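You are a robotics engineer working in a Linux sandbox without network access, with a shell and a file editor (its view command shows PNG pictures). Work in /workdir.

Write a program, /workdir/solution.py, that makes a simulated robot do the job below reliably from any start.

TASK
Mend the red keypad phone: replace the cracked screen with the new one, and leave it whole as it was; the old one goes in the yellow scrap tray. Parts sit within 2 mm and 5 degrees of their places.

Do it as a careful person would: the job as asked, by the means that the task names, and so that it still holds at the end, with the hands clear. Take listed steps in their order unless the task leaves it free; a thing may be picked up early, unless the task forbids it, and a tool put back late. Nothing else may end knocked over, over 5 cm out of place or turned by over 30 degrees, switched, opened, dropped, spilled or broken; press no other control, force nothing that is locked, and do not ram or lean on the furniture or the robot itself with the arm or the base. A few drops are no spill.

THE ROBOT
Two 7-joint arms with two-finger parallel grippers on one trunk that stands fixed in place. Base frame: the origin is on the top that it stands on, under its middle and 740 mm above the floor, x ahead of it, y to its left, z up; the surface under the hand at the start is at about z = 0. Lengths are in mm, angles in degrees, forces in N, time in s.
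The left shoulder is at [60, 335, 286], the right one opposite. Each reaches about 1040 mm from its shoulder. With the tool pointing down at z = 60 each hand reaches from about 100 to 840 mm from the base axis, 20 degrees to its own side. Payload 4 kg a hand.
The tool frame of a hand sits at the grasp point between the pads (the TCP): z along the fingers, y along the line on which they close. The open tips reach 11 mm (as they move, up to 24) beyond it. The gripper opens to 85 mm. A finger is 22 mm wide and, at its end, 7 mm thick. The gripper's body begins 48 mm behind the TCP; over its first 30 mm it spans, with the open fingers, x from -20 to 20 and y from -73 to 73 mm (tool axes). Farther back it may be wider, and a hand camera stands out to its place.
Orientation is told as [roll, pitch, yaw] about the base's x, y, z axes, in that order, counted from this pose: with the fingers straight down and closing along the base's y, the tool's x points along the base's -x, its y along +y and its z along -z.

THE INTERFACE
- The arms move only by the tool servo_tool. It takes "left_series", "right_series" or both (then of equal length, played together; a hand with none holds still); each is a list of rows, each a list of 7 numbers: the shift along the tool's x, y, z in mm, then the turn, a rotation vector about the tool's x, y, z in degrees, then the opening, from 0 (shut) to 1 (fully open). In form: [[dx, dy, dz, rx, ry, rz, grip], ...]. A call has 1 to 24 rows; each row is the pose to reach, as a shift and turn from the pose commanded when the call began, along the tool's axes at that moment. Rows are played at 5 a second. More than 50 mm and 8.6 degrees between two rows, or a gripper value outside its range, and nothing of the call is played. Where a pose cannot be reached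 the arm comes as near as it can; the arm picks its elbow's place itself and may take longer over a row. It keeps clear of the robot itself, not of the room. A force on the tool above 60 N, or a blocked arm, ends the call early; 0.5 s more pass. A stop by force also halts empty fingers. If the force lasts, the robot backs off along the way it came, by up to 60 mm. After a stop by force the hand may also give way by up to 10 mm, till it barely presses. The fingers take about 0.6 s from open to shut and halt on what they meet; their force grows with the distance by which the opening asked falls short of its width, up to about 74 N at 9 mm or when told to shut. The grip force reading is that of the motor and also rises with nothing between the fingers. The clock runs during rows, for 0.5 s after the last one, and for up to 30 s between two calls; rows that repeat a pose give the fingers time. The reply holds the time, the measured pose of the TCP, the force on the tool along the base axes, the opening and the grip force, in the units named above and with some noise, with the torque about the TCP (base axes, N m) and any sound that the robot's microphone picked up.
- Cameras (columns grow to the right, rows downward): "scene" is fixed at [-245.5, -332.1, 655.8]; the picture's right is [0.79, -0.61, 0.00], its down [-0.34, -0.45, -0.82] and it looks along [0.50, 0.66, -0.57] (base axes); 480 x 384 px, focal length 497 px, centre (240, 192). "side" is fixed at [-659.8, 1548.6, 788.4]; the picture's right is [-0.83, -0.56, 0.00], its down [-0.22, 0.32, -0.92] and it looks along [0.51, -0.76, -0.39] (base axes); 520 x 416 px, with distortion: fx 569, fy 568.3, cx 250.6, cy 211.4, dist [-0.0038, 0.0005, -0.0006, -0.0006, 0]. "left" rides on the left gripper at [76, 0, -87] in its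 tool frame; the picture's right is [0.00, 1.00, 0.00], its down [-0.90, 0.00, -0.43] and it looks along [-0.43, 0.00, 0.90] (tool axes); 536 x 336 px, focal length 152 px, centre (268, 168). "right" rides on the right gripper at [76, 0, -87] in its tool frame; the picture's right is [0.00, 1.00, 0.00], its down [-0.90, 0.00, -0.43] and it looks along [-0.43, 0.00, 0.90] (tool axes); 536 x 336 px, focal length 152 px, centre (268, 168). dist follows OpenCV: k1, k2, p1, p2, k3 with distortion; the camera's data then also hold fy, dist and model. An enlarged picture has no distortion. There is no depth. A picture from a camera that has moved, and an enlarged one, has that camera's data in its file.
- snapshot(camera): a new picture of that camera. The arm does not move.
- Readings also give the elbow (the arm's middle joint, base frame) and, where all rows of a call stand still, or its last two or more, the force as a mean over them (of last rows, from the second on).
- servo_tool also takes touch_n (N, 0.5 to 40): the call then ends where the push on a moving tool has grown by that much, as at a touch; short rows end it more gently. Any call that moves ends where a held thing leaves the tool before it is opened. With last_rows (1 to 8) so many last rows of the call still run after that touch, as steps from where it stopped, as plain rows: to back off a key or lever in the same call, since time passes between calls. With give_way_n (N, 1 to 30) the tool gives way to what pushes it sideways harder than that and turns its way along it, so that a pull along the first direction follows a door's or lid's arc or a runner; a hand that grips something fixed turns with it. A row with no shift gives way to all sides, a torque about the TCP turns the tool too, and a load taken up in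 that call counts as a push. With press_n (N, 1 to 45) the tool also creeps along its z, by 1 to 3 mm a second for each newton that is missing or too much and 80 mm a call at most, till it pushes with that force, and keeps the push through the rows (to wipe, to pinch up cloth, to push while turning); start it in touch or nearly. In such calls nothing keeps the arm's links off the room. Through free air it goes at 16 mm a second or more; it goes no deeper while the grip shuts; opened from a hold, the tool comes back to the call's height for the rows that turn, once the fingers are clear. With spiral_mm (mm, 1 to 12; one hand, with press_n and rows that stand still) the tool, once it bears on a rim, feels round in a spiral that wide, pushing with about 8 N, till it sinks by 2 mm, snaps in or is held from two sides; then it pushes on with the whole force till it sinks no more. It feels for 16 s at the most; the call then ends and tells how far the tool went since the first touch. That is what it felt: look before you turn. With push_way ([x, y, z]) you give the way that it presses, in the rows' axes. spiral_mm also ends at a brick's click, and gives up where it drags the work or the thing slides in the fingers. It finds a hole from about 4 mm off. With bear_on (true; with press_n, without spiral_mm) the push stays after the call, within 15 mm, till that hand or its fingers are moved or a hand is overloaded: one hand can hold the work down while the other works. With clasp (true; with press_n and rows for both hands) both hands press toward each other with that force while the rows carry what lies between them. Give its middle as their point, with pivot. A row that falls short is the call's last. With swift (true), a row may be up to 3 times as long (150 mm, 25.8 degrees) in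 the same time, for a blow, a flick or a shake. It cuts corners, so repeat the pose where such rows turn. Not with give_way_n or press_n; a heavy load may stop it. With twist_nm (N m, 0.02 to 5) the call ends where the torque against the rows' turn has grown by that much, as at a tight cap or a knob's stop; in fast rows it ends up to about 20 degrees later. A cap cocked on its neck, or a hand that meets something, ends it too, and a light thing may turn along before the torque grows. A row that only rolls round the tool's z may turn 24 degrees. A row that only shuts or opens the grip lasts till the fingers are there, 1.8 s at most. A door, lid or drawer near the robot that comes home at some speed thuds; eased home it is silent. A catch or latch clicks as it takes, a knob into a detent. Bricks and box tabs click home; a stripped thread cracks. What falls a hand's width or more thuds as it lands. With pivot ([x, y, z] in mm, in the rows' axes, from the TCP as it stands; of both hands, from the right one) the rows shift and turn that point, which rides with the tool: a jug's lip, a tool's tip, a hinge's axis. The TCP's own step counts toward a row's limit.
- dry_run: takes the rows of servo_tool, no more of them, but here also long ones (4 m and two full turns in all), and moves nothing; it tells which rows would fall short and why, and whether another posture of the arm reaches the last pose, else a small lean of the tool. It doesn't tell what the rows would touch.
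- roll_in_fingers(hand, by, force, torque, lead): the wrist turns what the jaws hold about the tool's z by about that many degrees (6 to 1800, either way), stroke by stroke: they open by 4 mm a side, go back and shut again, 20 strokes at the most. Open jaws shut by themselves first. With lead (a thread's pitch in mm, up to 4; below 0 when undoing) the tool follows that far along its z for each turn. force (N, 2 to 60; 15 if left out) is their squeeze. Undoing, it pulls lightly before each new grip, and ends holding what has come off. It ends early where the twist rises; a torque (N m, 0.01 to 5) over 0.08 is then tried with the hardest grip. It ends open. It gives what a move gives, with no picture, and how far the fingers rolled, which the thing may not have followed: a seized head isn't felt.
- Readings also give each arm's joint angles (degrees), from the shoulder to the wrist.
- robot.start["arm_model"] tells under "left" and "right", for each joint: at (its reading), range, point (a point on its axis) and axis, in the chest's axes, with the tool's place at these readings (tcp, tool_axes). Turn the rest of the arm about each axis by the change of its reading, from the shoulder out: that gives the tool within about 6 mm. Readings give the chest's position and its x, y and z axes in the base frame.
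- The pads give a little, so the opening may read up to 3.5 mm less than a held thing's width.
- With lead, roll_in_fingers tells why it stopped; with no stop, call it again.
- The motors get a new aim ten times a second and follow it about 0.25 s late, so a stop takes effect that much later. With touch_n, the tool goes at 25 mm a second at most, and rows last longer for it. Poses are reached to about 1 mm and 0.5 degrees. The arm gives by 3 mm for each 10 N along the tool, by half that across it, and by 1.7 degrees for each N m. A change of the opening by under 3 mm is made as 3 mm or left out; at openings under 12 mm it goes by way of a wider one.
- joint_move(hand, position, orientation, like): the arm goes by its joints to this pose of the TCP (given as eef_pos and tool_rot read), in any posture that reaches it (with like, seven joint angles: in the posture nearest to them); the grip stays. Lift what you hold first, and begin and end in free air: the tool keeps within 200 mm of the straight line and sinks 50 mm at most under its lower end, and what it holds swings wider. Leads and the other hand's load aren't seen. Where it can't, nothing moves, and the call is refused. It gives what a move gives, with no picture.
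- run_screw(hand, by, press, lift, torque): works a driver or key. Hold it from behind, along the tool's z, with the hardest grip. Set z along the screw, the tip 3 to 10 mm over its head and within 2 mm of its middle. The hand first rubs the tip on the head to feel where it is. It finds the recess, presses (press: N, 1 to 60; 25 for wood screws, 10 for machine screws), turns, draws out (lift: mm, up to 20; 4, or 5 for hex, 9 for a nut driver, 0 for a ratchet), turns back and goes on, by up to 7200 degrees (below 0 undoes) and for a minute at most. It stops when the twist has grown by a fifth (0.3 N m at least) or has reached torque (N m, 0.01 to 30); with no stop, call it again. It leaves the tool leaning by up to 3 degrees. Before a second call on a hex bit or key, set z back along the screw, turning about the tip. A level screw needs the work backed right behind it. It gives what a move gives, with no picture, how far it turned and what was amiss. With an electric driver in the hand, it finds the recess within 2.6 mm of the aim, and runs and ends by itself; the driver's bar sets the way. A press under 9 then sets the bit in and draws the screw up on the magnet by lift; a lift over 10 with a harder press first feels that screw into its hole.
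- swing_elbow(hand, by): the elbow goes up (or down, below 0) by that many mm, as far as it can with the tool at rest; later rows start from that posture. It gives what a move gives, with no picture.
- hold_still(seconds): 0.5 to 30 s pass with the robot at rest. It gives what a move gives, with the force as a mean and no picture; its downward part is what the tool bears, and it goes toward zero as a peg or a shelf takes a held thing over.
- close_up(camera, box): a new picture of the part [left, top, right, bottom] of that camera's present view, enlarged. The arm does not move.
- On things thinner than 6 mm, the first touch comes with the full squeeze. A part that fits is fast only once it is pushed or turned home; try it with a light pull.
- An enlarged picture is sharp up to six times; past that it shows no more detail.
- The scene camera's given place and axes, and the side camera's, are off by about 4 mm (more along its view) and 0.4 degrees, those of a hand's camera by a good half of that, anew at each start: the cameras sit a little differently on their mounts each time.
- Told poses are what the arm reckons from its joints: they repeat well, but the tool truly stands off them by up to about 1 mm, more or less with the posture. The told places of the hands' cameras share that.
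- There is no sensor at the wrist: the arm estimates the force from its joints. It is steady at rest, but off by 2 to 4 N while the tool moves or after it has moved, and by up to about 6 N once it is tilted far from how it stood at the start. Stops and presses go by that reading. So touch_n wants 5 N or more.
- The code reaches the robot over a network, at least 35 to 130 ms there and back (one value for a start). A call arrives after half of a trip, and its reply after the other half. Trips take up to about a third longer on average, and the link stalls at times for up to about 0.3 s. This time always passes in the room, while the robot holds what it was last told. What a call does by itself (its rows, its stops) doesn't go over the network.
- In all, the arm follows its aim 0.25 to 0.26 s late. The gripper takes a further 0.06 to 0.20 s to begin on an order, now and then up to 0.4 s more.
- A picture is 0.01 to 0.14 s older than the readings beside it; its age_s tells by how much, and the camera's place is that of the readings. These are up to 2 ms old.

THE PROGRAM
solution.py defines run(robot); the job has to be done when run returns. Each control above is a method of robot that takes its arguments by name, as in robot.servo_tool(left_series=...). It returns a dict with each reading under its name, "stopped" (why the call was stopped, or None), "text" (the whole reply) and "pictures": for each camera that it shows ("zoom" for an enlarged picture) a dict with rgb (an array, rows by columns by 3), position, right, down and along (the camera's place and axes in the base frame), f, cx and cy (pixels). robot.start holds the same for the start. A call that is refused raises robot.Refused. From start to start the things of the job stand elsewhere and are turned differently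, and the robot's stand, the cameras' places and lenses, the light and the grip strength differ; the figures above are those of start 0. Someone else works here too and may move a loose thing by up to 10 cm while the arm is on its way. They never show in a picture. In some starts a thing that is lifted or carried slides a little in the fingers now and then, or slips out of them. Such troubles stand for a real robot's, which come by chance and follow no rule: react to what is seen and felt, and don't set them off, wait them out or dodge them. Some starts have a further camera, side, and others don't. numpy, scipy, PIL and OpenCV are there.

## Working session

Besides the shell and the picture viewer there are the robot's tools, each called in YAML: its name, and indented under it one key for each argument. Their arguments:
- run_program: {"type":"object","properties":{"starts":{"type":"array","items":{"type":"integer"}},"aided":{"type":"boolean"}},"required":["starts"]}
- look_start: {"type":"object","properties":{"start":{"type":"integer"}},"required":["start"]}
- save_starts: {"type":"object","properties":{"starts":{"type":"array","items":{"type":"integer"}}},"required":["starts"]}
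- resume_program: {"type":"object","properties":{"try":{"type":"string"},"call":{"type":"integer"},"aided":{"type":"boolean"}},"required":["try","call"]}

Start 0 reads:
clock: 0.0
left_eef_pos: [485.2, 547.3, 267.7]
left_tool_rot: [0.0, 0.0, 0.0]
left_ft_force: [0.0, 0.0, 0.0]
left_wrist_torque: [0.0, 0.0, 0.0]
left_grip_width: 85.1
left_finger_force: 0.0
left_joint angles: [-2.6, 27.5, 39.0, 83.0, -17.5, 75.7, -137.3]
left_elbow: [258.0, 346.0, 657.0]
right_eef_pos: [376.2, 13.8, 308.9]
right_tool_rot: [0.1, -0.1, -0.1]
right_ft_force: [0.0, 0.0, 0.0]
right_wrist_torque: [0.0, 0.0, 0.0]
right_grip_width: 85.1
right_finger_force: 0.1
right_joint angles: [47.7, 22.0, 0.7, 78.6, -0.3, 79.4, 132.9]
right_elbow: [170.0, -217.1, 676.0]
chest position: [0.1, 0.0, 285.8]
chest axes: [[1.0, -0.0002, 0.0], [0.0002, 1.0, 0.0], [0.0, 0.0, 1.0]]
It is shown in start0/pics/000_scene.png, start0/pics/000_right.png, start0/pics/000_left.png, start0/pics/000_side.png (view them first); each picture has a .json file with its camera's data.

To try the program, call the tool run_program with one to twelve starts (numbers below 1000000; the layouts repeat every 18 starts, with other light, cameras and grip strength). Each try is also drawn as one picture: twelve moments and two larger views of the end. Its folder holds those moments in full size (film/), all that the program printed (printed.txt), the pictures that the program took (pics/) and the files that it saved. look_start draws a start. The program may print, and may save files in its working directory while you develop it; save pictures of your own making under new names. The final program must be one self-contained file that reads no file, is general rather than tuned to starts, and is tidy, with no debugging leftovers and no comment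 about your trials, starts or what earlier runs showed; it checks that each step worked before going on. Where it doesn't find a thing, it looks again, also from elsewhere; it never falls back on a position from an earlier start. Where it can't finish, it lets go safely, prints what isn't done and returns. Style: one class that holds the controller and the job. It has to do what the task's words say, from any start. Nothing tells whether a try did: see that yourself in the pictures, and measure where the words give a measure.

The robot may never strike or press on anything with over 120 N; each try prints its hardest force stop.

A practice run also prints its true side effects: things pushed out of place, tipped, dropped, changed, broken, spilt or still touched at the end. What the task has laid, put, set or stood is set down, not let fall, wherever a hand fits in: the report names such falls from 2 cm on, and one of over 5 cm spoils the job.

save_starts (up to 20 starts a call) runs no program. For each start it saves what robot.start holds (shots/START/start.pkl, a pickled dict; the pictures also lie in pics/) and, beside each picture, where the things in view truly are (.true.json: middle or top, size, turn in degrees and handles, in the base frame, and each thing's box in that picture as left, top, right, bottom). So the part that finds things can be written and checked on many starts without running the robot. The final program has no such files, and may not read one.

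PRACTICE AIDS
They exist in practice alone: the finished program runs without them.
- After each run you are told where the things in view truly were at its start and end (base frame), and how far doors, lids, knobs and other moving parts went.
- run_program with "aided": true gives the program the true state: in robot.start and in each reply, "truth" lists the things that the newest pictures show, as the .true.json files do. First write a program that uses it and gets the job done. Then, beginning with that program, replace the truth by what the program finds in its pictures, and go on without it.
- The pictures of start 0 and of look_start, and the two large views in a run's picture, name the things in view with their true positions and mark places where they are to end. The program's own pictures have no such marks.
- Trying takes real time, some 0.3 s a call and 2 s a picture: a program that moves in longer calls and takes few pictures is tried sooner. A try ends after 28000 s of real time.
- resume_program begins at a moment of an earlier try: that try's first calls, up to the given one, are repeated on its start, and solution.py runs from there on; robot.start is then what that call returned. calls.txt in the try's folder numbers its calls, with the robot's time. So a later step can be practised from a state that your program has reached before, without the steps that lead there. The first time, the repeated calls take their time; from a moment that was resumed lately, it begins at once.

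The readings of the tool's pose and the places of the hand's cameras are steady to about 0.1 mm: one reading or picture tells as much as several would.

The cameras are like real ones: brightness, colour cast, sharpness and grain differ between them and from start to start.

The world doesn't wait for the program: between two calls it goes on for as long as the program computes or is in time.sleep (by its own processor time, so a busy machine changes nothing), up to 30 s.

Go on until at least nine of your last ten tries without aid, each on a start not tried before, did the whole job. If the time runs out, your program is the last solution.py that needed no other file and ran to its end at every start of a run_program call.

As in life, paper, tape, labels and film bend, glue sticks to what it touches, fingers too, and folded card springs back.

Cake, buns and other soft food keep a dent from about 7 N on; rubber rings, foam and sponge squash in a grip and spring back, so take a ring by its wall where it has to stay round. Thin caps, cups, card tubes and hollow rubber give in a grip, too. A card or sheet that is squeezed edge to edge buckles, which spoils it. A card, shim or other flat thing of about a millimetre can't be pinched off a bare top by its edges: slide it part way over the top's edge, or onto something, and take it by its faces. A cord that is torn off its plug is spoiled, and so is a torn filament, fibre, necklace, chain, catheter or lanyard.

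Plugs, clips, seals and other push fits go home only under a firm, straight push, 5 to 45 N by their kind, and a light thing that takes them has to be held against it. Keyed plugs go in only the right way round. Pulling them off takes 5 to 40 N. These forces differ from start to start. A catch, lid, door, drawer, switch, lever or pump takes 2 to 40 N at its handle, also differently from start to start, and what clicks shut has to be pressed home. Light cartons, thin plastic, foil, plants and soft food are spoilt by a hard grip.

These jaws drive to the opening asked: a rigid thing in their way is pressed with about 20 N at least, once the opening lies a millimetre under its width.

```bash
cd /workdir; ls -laR . | head -50; cat start0/pics/*.json; nproc; python3 -c "import cv2, scipy, numpy; print(cv2.__version__, scipy.__version__, numpy.__version__)"
```

```text
.:
total 16
drwxr-xr-x  4 agent agent 4096 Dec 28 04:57 .
drwxr-xr-x 22 root  root  4096 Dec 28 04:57 ..
drwxr-xr-x  2 agent agent 4096 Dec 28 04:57 pics
drwxr-xr-x  3 agent agent 4096 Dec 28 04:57 start0

./pics:
total 8
drwxr-xr-x 2 agent agent 4096 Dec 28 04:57 .
drwxr-xr-x 4 agent agent 4096 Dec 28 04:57 ..

./start0:
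total 12
drwxr-xr-x 3 agent agent 4096 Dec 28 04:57 .
drwxr-xr-x 4 agent agent 4096 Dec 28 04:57 ..
drwxr-xr-x 2 agent agent 4096 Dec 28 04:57 pics

./start0/pics:
total 1052
drwxr-xr-x 2 agent agent   4096 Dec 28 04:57 .
drwxr-xr-x 3 agent agent   4096 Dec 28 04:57 ..
-rw-r--r-- 1 agent agent    193 Jan  1  1970 000_left.json
-rw-r--r-- 1 agent agent 235939 Jan  1  1970 000_left.png
-rw-r--r-- 1 agent agent    191 Jan  1  1970 000_right.json
-rw-r--r-- 1 agent agent 253072 Jan  1  1970 000_right.png
-rw-r--r-- 1 agent agent    195 Jan  1  1970 000_scene.json
-rw-r--r-- 1 agent agent 262427 Jan  1  1970 000_scene.png
-rw-r--r-- 1 agent agent    277 Jan  1  1970 000_side.json
-rw-r--r-- 1 agent agent 294560 Jan  1  1970 000_side.png
{"position": [409.9, 547.5, 354.8], "right": [-0.0014, 1.0, -0.0006], "down": [0.9027, 0.0015, 0.4302], "along": [0.4302, 0.0001, -0.9027], "f": 152.4, "cx": 268.0, "cy": 168.0, "age_s": 0.025}{"position": [301.3, 13.8, 396.0], "right": [0.0002, 1.0, 0.0002], "down": [0.9021, -0.0003, 0.4316], "along": [0.4316, 0.0001, -0.9021], "f": 152.4, "cx": 268.0, "cy": 168.0, "age_s": 0.039}{"position": [-245.5, -332.1, 655.8], "right": [0.7947, -0.6069, 0.0], "down": [-0.343, -0.4492, -0.825], "along": [0.5007, 0.6556, -0.5652], "f": 496.9, "cx": 240.0, "cy": 192.0, "age_s": 0.035}{"position": [-659.8, 1548.6, 788.4], "right": [-0.8295, -0.5585, 0.0], "down": [-0.218, 0.3239, -0.9206], "along": [0.5142, -0.7637, -0.3904], "f": 569.0, "cx": 250.6, "cy": 211.4, "fy": 568.3, "dist": [-0.0038, 0.0005, -0.0006, -0.0006, 0], "model": "radial", "age_s": 0.025}2
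4.12.0 1.16.1 2.3.5
```

View /workdir/start0/pics/000_scene.png

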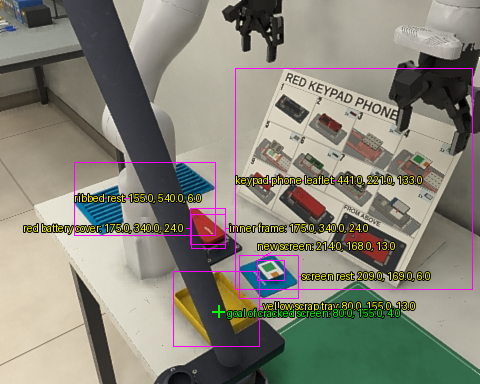

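View /workdir/start0/pics/000_right.png

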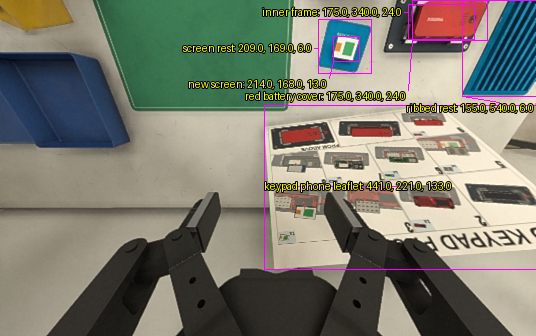

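View /workdir/start0/pics/000_left.png

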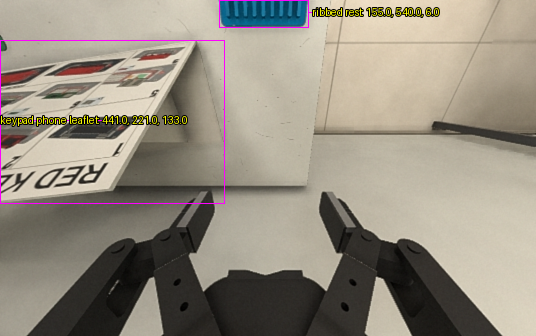

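View /workdir/start0/pics/000_side.png

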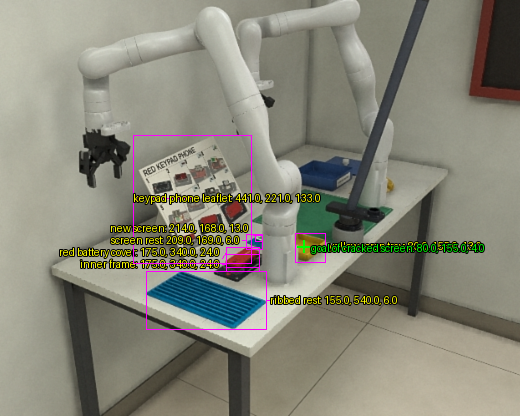

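save_starts:
  starts: [0,1,2,3,4,5,6,7,8,9,10,11,12,13,14,15,16,17]

```text
shots/0: start.pkl, pics/000_scene.true.json, pics/000_right.true.json, pics/000_left.true.json, pics/000_side.true.json
shots/1: start.pkl, pics/000_scene.true.json, pics/000_right.true.json, pics/000_left.true.json, pics/000_side.true.json
shots/2: start.pkl, pics/000_scene.true.json, pics/000_right.true.json, pics/000_left.true.json, pics/000_side.true.json
shots/3: start.pkl, pics/000_scene.true.json, pics/000_right.true.json, pics/000_left.true.json, pics/000_side.true.json
shots/4: start.pkl, pics/000_scene.true.json, pics/000_right.true.json, pics/000_left.true.json, pics/000_side.true.json
shots/5: start.pkl, pics/000_scene.true.json, pics/000_right.true.json, pics/000_left.true.json, pics/000_side.true.json
shots/6: start.pkl, pics/000_scene.true.json, pics/000_right.true.json, pics/000_left.true.json, pics/000_side.true.json
shots/7: start.pkl, pics/000_scene.true.json, pics/000_right.true.json, pics/000_left.true.json, pics/000_side.true.json
shots/8: start.pkl, pics/000_scene.true.json, pics/000_right.true.json, pics/000_left.true.json, pics/000_side.true.json
shots/9: start.pkl, pics/000_scene.true.json, pics/000_right.true.json, pics/000_left.true.json, pics/000_side.true.json
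shots/10: start.pkl, pics/000_scene.true.json, pics/000_right.true.json, pics/000_left.true.json, pics/000_side.true.json
shots/11: start.pkl, pics/000_scene.true.json, pics/000_right.true.json, pics/000_left.true.json, pics/000_side.true.json
shots/12: start.pkl, pics/000_scene.true.json, pics/000_right.true.json, pics/000_left.true.json, pics/000_side.true.json
shots/13: start.pkl, pics/000_scene.true.json, pics/000_right.true.json, pics/000_left.true.json, pics/000_side.true.json
shots/14: start.pkl, pics/000_scene.true.json, pics/000_right.true.json, pics/000_left.true.json, pics/000_side.true.json
shots/15: start.pkl, pics/000_scene.true.json, pics/000_right.true.json, pics/000_left.true.json, pics/000_side.true.json
shots/16: start.pkl, pics/000_scene.true.json, pics/000_right.true.json, pics/000_left.true.json, pics/000_side.true.json
shots/17: start.pkl, pics/000_scene.true.json, pics/000_right.true.json, pics/000_left.true.json, pics/000_side.true.json
```

```bash
cd /workdir; cat > solution.py <<'EOF'
import numpy as np
from PIL import Image
def run(robot):
    print({k:v for k,v in robot.start.items() if k not in ('pictures',)})
    def cu(cam, box, name):
        r = robot.close_up(camera=cam, box=box)
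        p = r['pictures']['zoom']
        print(name, {k:v for k,v in p.items() if k!='rgb'}, p['rgb'].shape)
        print(r['text'])
        Image.fromarray(p['rgb']).save(name+'.png')
    cu('scene',[235,65,475,290],'leaf_all')
    cu('scene',[260,85,360,165],'l1')
    cu('scene',[350,100,460,190],'l2')
    cu('scene',[240,130,340,210],'l3')
    cu('scene',[330,160,440,245],'l4')
    cu('scene',[235,170,335,250],'l5')
    cu('scene',[320,200,420,290],'l6')
    cu('scene',[175,195,255,265],'phone')
    cu('scene',[235,245,305,300],'screen')
    cu('right',[380,0,500,70],'phone_r')
    cu('right',[310,10,380,80],'screen_r')
EOF
```

```text
(no output)
```

run_program:
  starts: [0]
  aided: true

```text
start 0: the program ran to its end; ended at 2 s after 11 calls; force stops 0; side effects: none; picture: runs/002_start0/film.png
truly, at the start (base frame, mm): new screen middle [214.0, 168.0, 13.0], turned -98.0 degrees; inner frame middle [175.0, 340.0, 24.0], turned -90.0 degrees; red battery cover middle [175.0, 340.0, 24.0], turned -90.0 degrees; yellow scrap tray top [80.0, 155.0, 4.0], turned -90.0 degrees; keypad phone leaflet middle [441.0, 221.0, 133.0], turned -83.0 degrees; screen rest middle [209.0, 169.0, 6.0], turned -98.0 degrees; ribbed rest middle [155.0, 540.0, 6.0], turned -90.0 degrees; yellow scrap tray middle [80.0, 155.0, 13.0], turned -90.0 degrees
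truly, at the end (base frame, mm): new screen middle [214.0, 168.0, 13.0], turned -98.0 degrees; inner frame middle [175.0, 340.0, 24.0], turned -90.0 degrees; red battery cover middle [175.0, 340.0, 24.0], turned -90.0 degrees; yellow scrap tray top [80.0, 155.0, 4.0], turned -90.0 degrees; keypad phone leaflet middle [441.0, 221.0, 133.0], turned -83.0 degrees; screen rest middle [209.0, 169.0, 6.0], turned -98.0 degrees; ribbed rest middle [155.0, 540.0, 6.0], turned -90.0 degrees; yellow scrap tray middle [80.0, 155.0, 13.0], turned -90.0 degrees
 'age_s': 0.048} (384, 480, 3)
4.27 times; it has an f, cx and cy of its own
l3 {'position': array([-245.5, -332.1,  655.8]), 'right': array([ 0.7947, -0.6069,  0.    ]), 'down': array([-0.343 , -0.4492, -0.825 ]), 'along': array([ 0.5007,  0.6556, -0.5652]), 'f': 2385.0, 'cx': 0.0, 'cy': 297.6, 'age_s': 0.017} (384, 480, 3)
4.80 times; it has an f, cx and cy of its own
l4 {'position': array([-245.5, -332.1,  655.8]), 'right': array([ 0.7947, -0.6069,  0.    ]), 'down': array([-0.343 , -0.4492, -0.825 ]), 'along': array([ 0.5007,  0.6556, -0.5652]), 'f': 2168.2, 'cx': -392.7, 'cy': 146.2, 'age_s': 0.02} (384, 480, 3)
4.36 times; it has an f, cx and cy of its own
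l5 {'position': array([-245.5, -332.1,  655.8]), 'right': array([ 0.7947, -0.6069,  0.    ]), 'down': array([-0.343 , -0.4492, -0.825 ]), 'along': array([ 0.5007,  0.6556, -0.5652]), 'f': 2385.0, 'cx': 24.0, 'cy': 105.6, 'age_s': 0.036} (384, 480, 3)
4.80 times; it has an f, cx and cy of its own
l6 {'position': array([-245.5, -332.1,  655.8]), 'right': array([ 0.7947, -0.6069,  0.    ]), 'down': array([-0.343 , -0.4492, -0.825 ]), 'along': array([ 0.5007,  0.6556, -0.5652]), 'f': 2120.0, 'cx': -314.7, 'cy': -34.1, 'age_s': 0.039} (384, 480, 3)
4.27 times; it has an f, cx and cy of its own
phone {'position': array([-245.5, -332.1,  655.8]), 'right': array([ 0.7947, -0.6069,  0.    ]), 'down': array([-0.343 , -0.4492, -0.825 ]), 'along': array([ 0.5007,  0.6556, -0.5652]), 'f': 2725.7, 'cx': 377.1, 'cy': -16.5, 'age_s': 0.035} (384, 480, 3)
5.49 times; it has an f, cx and cy of its own
screen {'position': array([-245.5, -332.1,  655.8]), 'right': array([ 0.7947, -0.6069,  0.    ]), 'down': array([-0.343 , -0.4492, -0.825 ]), 'along': array([ 0.5007,  0.6556, -0.5652]), 'f': 3407.1, 'cx': 34.3, 'cy': -360.0, 'age_s': 0.038} (384, 480, 3)
6.86 times; it has an f, cx and cy of its own
phone_r {'position': array([301.2,  13.9, 396. ]), 'right': array([0.e+00, 1.e+00, 2.e-04]), 'down': array([ 9.021e-01, -2.000e-04,  4.316e-01]), 'along': array([ 4.316e-01,  1.000e-04, -9.021e-01]), 'f': 680.9, 'cx': -500.3, 'cy': 750.4, 'age_s': 0.031} (336, 536, 3)
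4.47 times; it has an f, cx and cy of its own
screen_r {'position': array([301.2,  13.9, 396. ]), 'right': array([0.e+00, 1.e+00, 2.e-04]), 'down': array([ 9.021e-01, -1.000e-04,  4.316e-01]), 'along': array([ 4.316e-01,  1.000e-04, -9.021e-01]), 'f': 731.7, 'cx': -101.6, 'cy': 758.4, 'age_s': 0.02} (336, 536, 3)
4.80 times; it has an f, cx and cy of its own
```

```bash
cd /workdir; ls -R runs/002_start0; head -c 6000 runs/002_start0/printed.txt; cat shots/0/pics/000_scene.true.json; cat runs/002_start0/calls.txt
```

```text
runs/002_start0:
calls.txt
film
film.png
l1.png
l2.png
l3.png
l4.png
l5.png
l6.png
leaf_all.png
phone.png
phone_r.png
pics
printed.txt
screen.png
screen_r.png
solution.py

runs/002_start0/film:
00_0s.png
01_0s.png
02_0s.png
03_0s.png
04_0s.png
05_0s.png
06_2s.png
07_2s.png
08_2s.png
09_2s.png
10_2s.png
11_2s.png

runs/002_start0/pics:
000_left.json
000_left.png
000_right.json
000_right.png
000_scene.json
000_scene.png
000_side.json
000_side.png
001_zoom.json
001_zoom.png
002_zoom.json
002_zoom.png
003_zoom.json
003_zoom.png
004_zoom.json
004_zoom.png
005_zoom.json
005_zoom.png
006_zoom.json
006_zoom.png
007_zoom.json
007_zoom.png
008_zoom.json
008_zoom.png
009_zoom.json
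009_zoom.png
010_zoom.json
010_zoom.png
011_zoom.json
011_zoom.png
{'stopped': None, 'text': 'clock: 0.0\nleft_eef_pos: [485.2, 547.3, 267.7]\nleft_tool_rot: [0.0, 0.0, 0.0]\nleft_ft_force: [0.0, 0.0, 0.0]\nleft_wrist_torque: [0.0, 0.0, 0.0]\nleft_grip_width: 85.1\nleft_finger_force: 0.0\nleft_joint angles: [-2.6, 27.5, 39.0, 83.0, -17.5, 75.7, -137.3]\nleft_elbow: [258.0, 346.0, 657.0]\nright_eef_pos: [376.2, 13.8, 308.9]\nright_tool_rot: [0.1, -0.1, -0.1]\nright_ft_force: [0.0, 0.0, 0.0]\nright_wrist_torque: [0.0, 0.0, 0.0]\nright_grip_width: 85.1\nright_finger_force: 0.1\nright_joint angles: [47.7, 22.0, 0.7, 78.6, -0.3, 79.4, 132.9]\nright_elbow: [170.0, -217.1, 676.0]\nchest position: [0.1, 0.0, 285.8]\nchest axes: [[1.0, -0.0002, 0.0], [0.0002, 1.0, 0.0], [0.0, 0.0, 1.0]]', 'clock': 0.0, 'left_eef_pos': [485.2, 547.3, 267.7], 'left_tool_rot': [0.0, 0.0, 0.0], 'left_ft_force': [0.0, 0.0, 0.0], 'left_wrist_torque': [0.0, 0.0, 0.0], 'left_grip_width': 85.1, 'left_finger_force': 0.0, 'left_joint angles': [-2.6, 27.5, 39.0, 83.0, -17.5, 75.7, -137.3], 'left_elbow': [258.0, 346.0, 657.0], 'right_eef_pos': [376.2, 13.8, 308.9], 'right_tool_rot': [0.1, -0.1, -0.1], 'right_ft_force': [0.0, 0.0, 0.0], 'right_wrist_torque': [0.0, 0.0, 0.0], 'right_grip_width': 85.1, 'right_finger_force': 0.1, 'right_joint angles': [47.7, 22.0, 0.7, 78.6, -0.3, 79.4, 132.9], 'right_elbow': [170.0, -217.1, 676.0], 'chest position': [0.1, 0.0, 285.8], 'chest axes': [[1.0, -0.0002, 0.0], [0.0002, 1.0, 0.0], [0.0, 0.0, 1.0]], 'truth': [{'name': 'new screen', 'centre': [214.0, 168.0, 13.0], 'size': [42.0, 34.0, 3.0], 'yaw': -98.0, 'tilt': 0, 'foot_top_z': [11.0, 14.0]}, {'name': 'inner frame', 'centre': [175.0, 340.0, 24.0], 'size': [112.0, 48.0, 14.0], 'yaw': -90.0, 'tilt': 0, 'foot_top_z': [17.0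, 31.0]}, {'name': 'red battery cover', 'centre': [175.0, 340.0, 24.0], 'size': [112.0, 51.0, 15.0], 'yaw': -90.0, 'tilt': 0, 'foot_top_z': [17.0, 32.0]}, {'name': 'yellow scrap tray', 'top': [80.0, 155.0, 4.0], 'size': [110.0, 90.0], 'yaw': -90.0}, {'name': 'keypad phone leaflet', 'centre': [441.0, 221.0, 133.0], 'size': [420.0, 193.0, 265.0], 'yaw': -83.0, 'tilt': 0, 'foot_top_z': [0.0, 265.0]}, {'name': 'screen rest', 'centre': [209.0, 169.0, 6.0], 'size': [90.0, 80.0, 11.0], 'yaw': -98.0, 'tilt': 0, 'foot_top_z': [0.0, 11.0]}, {'name': 'ribbed rest', 'centre': [155.0, 540.0, 6.0], 'size': [150.0, 290.0, 11.0], 'yaw': -90.0, 'tilt': 0, 'foot_top_z': [0.0, 11.0]}, {'name': 'yellow scrap tray', 'centre': [80.0, 155.0, 13.0], 'size': [120.0, 100.0, 25.0], 'yaw': -90.0, 'tilt': 0, 'foot_top_z': [0.0, 25.0]}], 'arm_model': {'left': {'at': [-2.6, 27.53, 39.01, 82.95, -17.47, 75.68, -137.28], 'range': [[-175.0, 175.0], [-126.0, 126.0], [-175.0, 175.0], [2.0, 145.0], [-175.0, 175.0], [-117.0, 117.0], [-175.0, 175.0]], 'point': [[60.0, 330.0, -128.3], [59.8, 335.4, 0.0], [156.6, 346.1, 186.6], [257.5, 345.8, 371.3], [409.6, 478.0, 317.8], [485.1, 547.6, 291.6], [485.2, 547.4, 124.1]], 'axis': [[0.0, 0.0, -1.0], [-0.0453, 0.999, 0.0], [0.4617, 0.021, 0.8868], [-0.5928, 0.751, 0.2909], [0.7115, 0.6576, -0.2477], [-0.6787, 0.7344, 0.0001], [-0.0003, -0.0002, -1.0]], 'slides': [False, False, False, False, False, False, False], 'tcp': [485.1, 547.4, -17.9], 'tool_axes': [[-1.0, -0.0005, 0.0003], [-0.0005, 1.0, -0.0002], [-0.0003, -0.0002, -1.0]]}, 'right': {'at': [47.7, 22.0, 0.68, 78.57, -0.26, 79.36, 132.92], 'range': [[-175.0, 175.0], [-126.0, 126.0], [-175.0, 175.0], [2.0, 145.0], [-175.0, 175.0], [-117.0, 117.0], [-175.0, 175.0]], 'point': [[60.0, -330.0, -128.3], [64.0, -333.6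, 0.0], [121.7, -279.6, 195.1], [170.1, -217.0, 390.1], [305.1, -62.7, 351.9], [376.0, 13.6, 332.5], [376.0, 13.8, 165.0]], 'axis': [[0.0, 0.0, 1.0], [-0.7396, 0.673, 0.0], [-0.2521, -0.2771, -0.9272], [-0.7322, 0.6811, -0.0044], [-0.6702, -0.7192, 0.1833], [-0.7316, 0.6817, 0.0], [-0.0009, -0.0009, 1.0]], 'slides': [False, False, False, False, False, False, False], 'tcp': [376.1, 14.0, 23.0], 'tool_axes': [[-1.0, 0.0009, -0.0009], [0.0009, 1.0, 0.0009], [0.0009, 0.0009, -1.0]]}}}
leaf_all {'position': array([-245.5, -332.1,  655.8]), 'right': array([ 0.7947, -0.6069,  0.    ]), 'down': array([-0.343 , -0.4492, -0.825 ]), 'along': array([ 0.5007,  0.6556, -0.5652]), 'f': 848.0, 'cx': 70.4, 'cy': 216.7, 'age_s': 0.029} (384, 480, 3)
1.71 times; it has an f, cx and cy of its own
l1 {'position': array([-245.5, -332.1,  655.8]), 'right': array([ 0.7947, -0.6069,  0.    ]), 'down': array([-0.343 , -0.4492, -0.825 ]), 'along': array([ 0.5007,  0.6556, -0.5652]), 'f': 2385.0, 'cx': -96.0, 'cy': 513.6, 'age_s': 0.031} (384, 480, 3)
4.80 times; it has an f, cx and cy of its own
l2 {'position': array([-245.5, -332.1,  655.8]), 'right': array([ 0.7947, -0.6069,  0.    ]), 'down': array([-0.343 , -0.4492, -0.825 ]), 'along': array([ 0.5007,  0.6556, -0.5652]), 'f': 2120.0, 'cx': -464.0, 'cy': 392.5, 'age_s': 0.048} (384, 480, 3)
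4.27 times; it has an f, cx and cy of its own
l3 {'position': array([-245.5, -332.1,  655.8]), 'right': array([ 0.7947, -0.6069,  0.    ]), 'down': array([-0.343 , -0.4492, -0.825 ]), 'along': array([ 0.5007,  0.6556, -0.5652]), 'f': 2385.0, 'cx': 0.0, 'cy': 297.6, 'age_s': 0.017} (384, 480, 3)
4.80 times; it has an f, cx and cy of its own
l4 {'position': array([-245.5, -332.1,  655.8]), 'right': array([ 0.7947, -0.6069,  0.    ]), 'down': array([-0.343 , -0.4492, -0.825 ]), 'along': array([ 0.5007,  0.6556, -0.5652]), 'f': 2168.2, 'cx': -392.7, 'cy': 146.2, 'age_s': 0.02} (384, 480, 3)
4.36 times; it has an f, cx and cy of its own
l5 {'position': array([-245.5, -332.1,  655.8]), 'right': array([ 0.7947, -0.6069,  0.    ]), 'down': array([-0.343 , -0.4492, -0.825 ]), 'along': array([ 0.5007,  0.6556, -0.5652]), 'f': 2385.0, 'cx': 24.0, 'cy': 105.6, 'age_s': 0.036} (384, 480, 3)
4.80 times; it has an f, cx and cy of its own
l6 {'position': array([-245.5, -332.1,  655.8]), 'right': array([ 0.7947, -0.6069,  0.    ]), 'down': array([-0.343 , -0.4492, -0.825 ]), 'along': array([ 0.5007,  0.6556, -0.5652]), 'f': 2{"time_s": 0.0, "things": [{"name": "new screen", "centre": [214.0, 168.0, 13.0], "size": [42.0, 34.0, 3.0], "yaw": -98.0, "tilt": 0, "foot_top_z": [11.0, 14.0], "box": [257, 260, 284, 280]}, {"name": "inner frame", "centre": [175.0, 340.0, 24.0], "size": [112.0, 48.0, 14.0], "yaw": -90.0, "tilt": 0, "foot_top_z": [17.0, 31.0], "box": [191, 214, 225, 248]}, {"name": "red battery cover", "centre": [175.0, 340.0, 24.0], "size": [112.0, 51.0, 15.0], "yaw": -90.0, "tilt": 0, "foot_top_z": [17.0, 32.0], "box": [190, 208, 225, 244]}, {"name": "yellow scrap tray", "top": [80.0, 155.0, 4.0], "size": [110.0, 90.0], "yaw": -90.0}, {"name": "keypad phone leaflet", "centre": [441.0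, 221.0, 133.0], "size": [420.0, 193.0, 265.0], "yaw": -83.0, "tilt": 0, "foot_top_z": [0.0, 265.0], "box": [235, 68, 472, 289]}, {"name": "screen rest", "centre": [209.0, 169.0, 6.0], "size": [90.0, 80.0, 11.0], "yaw": -98.0, "tilt": 0, "foot_top_z": [0.0, 11.0], "box": [239, 255, 298, 298]}, {"name": "ribbed rest", "centre": [155.0, 540.0, 6.0], "size": [150.0, 290.0, 11.0], "yaw": -90.0, "tilt": 0, "foot_top_z": [0.0, 11.0], "box": [74, 162, 215, 235]}, {"name": "yellow scrap tray", "centre": [80.0, 155.0, 13.0], "size": [120.0, 100.0, 25.0], "yaw": -90.0, "tilt": 0, "foot_top_z": [0.0, 25.0], "box": [173, 271, 259, 346]}]}1 0.1 s close_up
2 0.2 s close_up
3 0.4 s close_up
4 0.6 s close_up
5 0.7 s close_up
6 0.9 s close_up
7 1.0 s close_up
8 1.3 s close_up
9 1.4 s close_up
10 1.6 s close_up
11 1.8 s close_up
```

```bash
cd /workdir; mkdir -p w; cat > w/mont.py <<'EOF'
import sys
from PIL import Image, ImageDraw
def mont(files, out, cols=2, scale=1.0, label=True):
    ims=[Image.open(f).convert('RGB') for f in files]
    ims=[i.resize((int(i.width*scale),int(i.height*scale)),Image.LANCZOS) for i in ims]
    w=max(i.width for i in ims);h=max(i.height for i in ims)
    rows=(len(ims)+cols-1)//cols
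    M=Image.new('RGB',(w*cols,h*rows))
    for k,i in enumerate(ims):
        if label: ImageDraw.Draw(i).text((2,2),'/'.join(files[k].split('/')[-3:]).replace('/pics','').replace('runs/',''),fill=(255,0,255))
        M.paste(i,((k%cols)*w,(k//cols)*h))
    M.save(out)
if __name__=='__main__':
    mont(sys.argv[4:],sys.argv[1],int(sys.argv[2]),float(sys.argv[3]))
EOF
r=runs/002_start0; python3 w/mont.py w/a.png 2 1.5 $r/l1.png $r/l2.png $r/l3.png $r/l4.png; python3 w/mont.py w/b.png 2 1.5 $r/l5.png $r/l6.png $r/phone.png $r/screen.png;python3 w/mont.py w/c.png 2 1.4 $r/leaf_all.png $r/phone_r.png $r/screen_r.png
```

```text
(no output)
```

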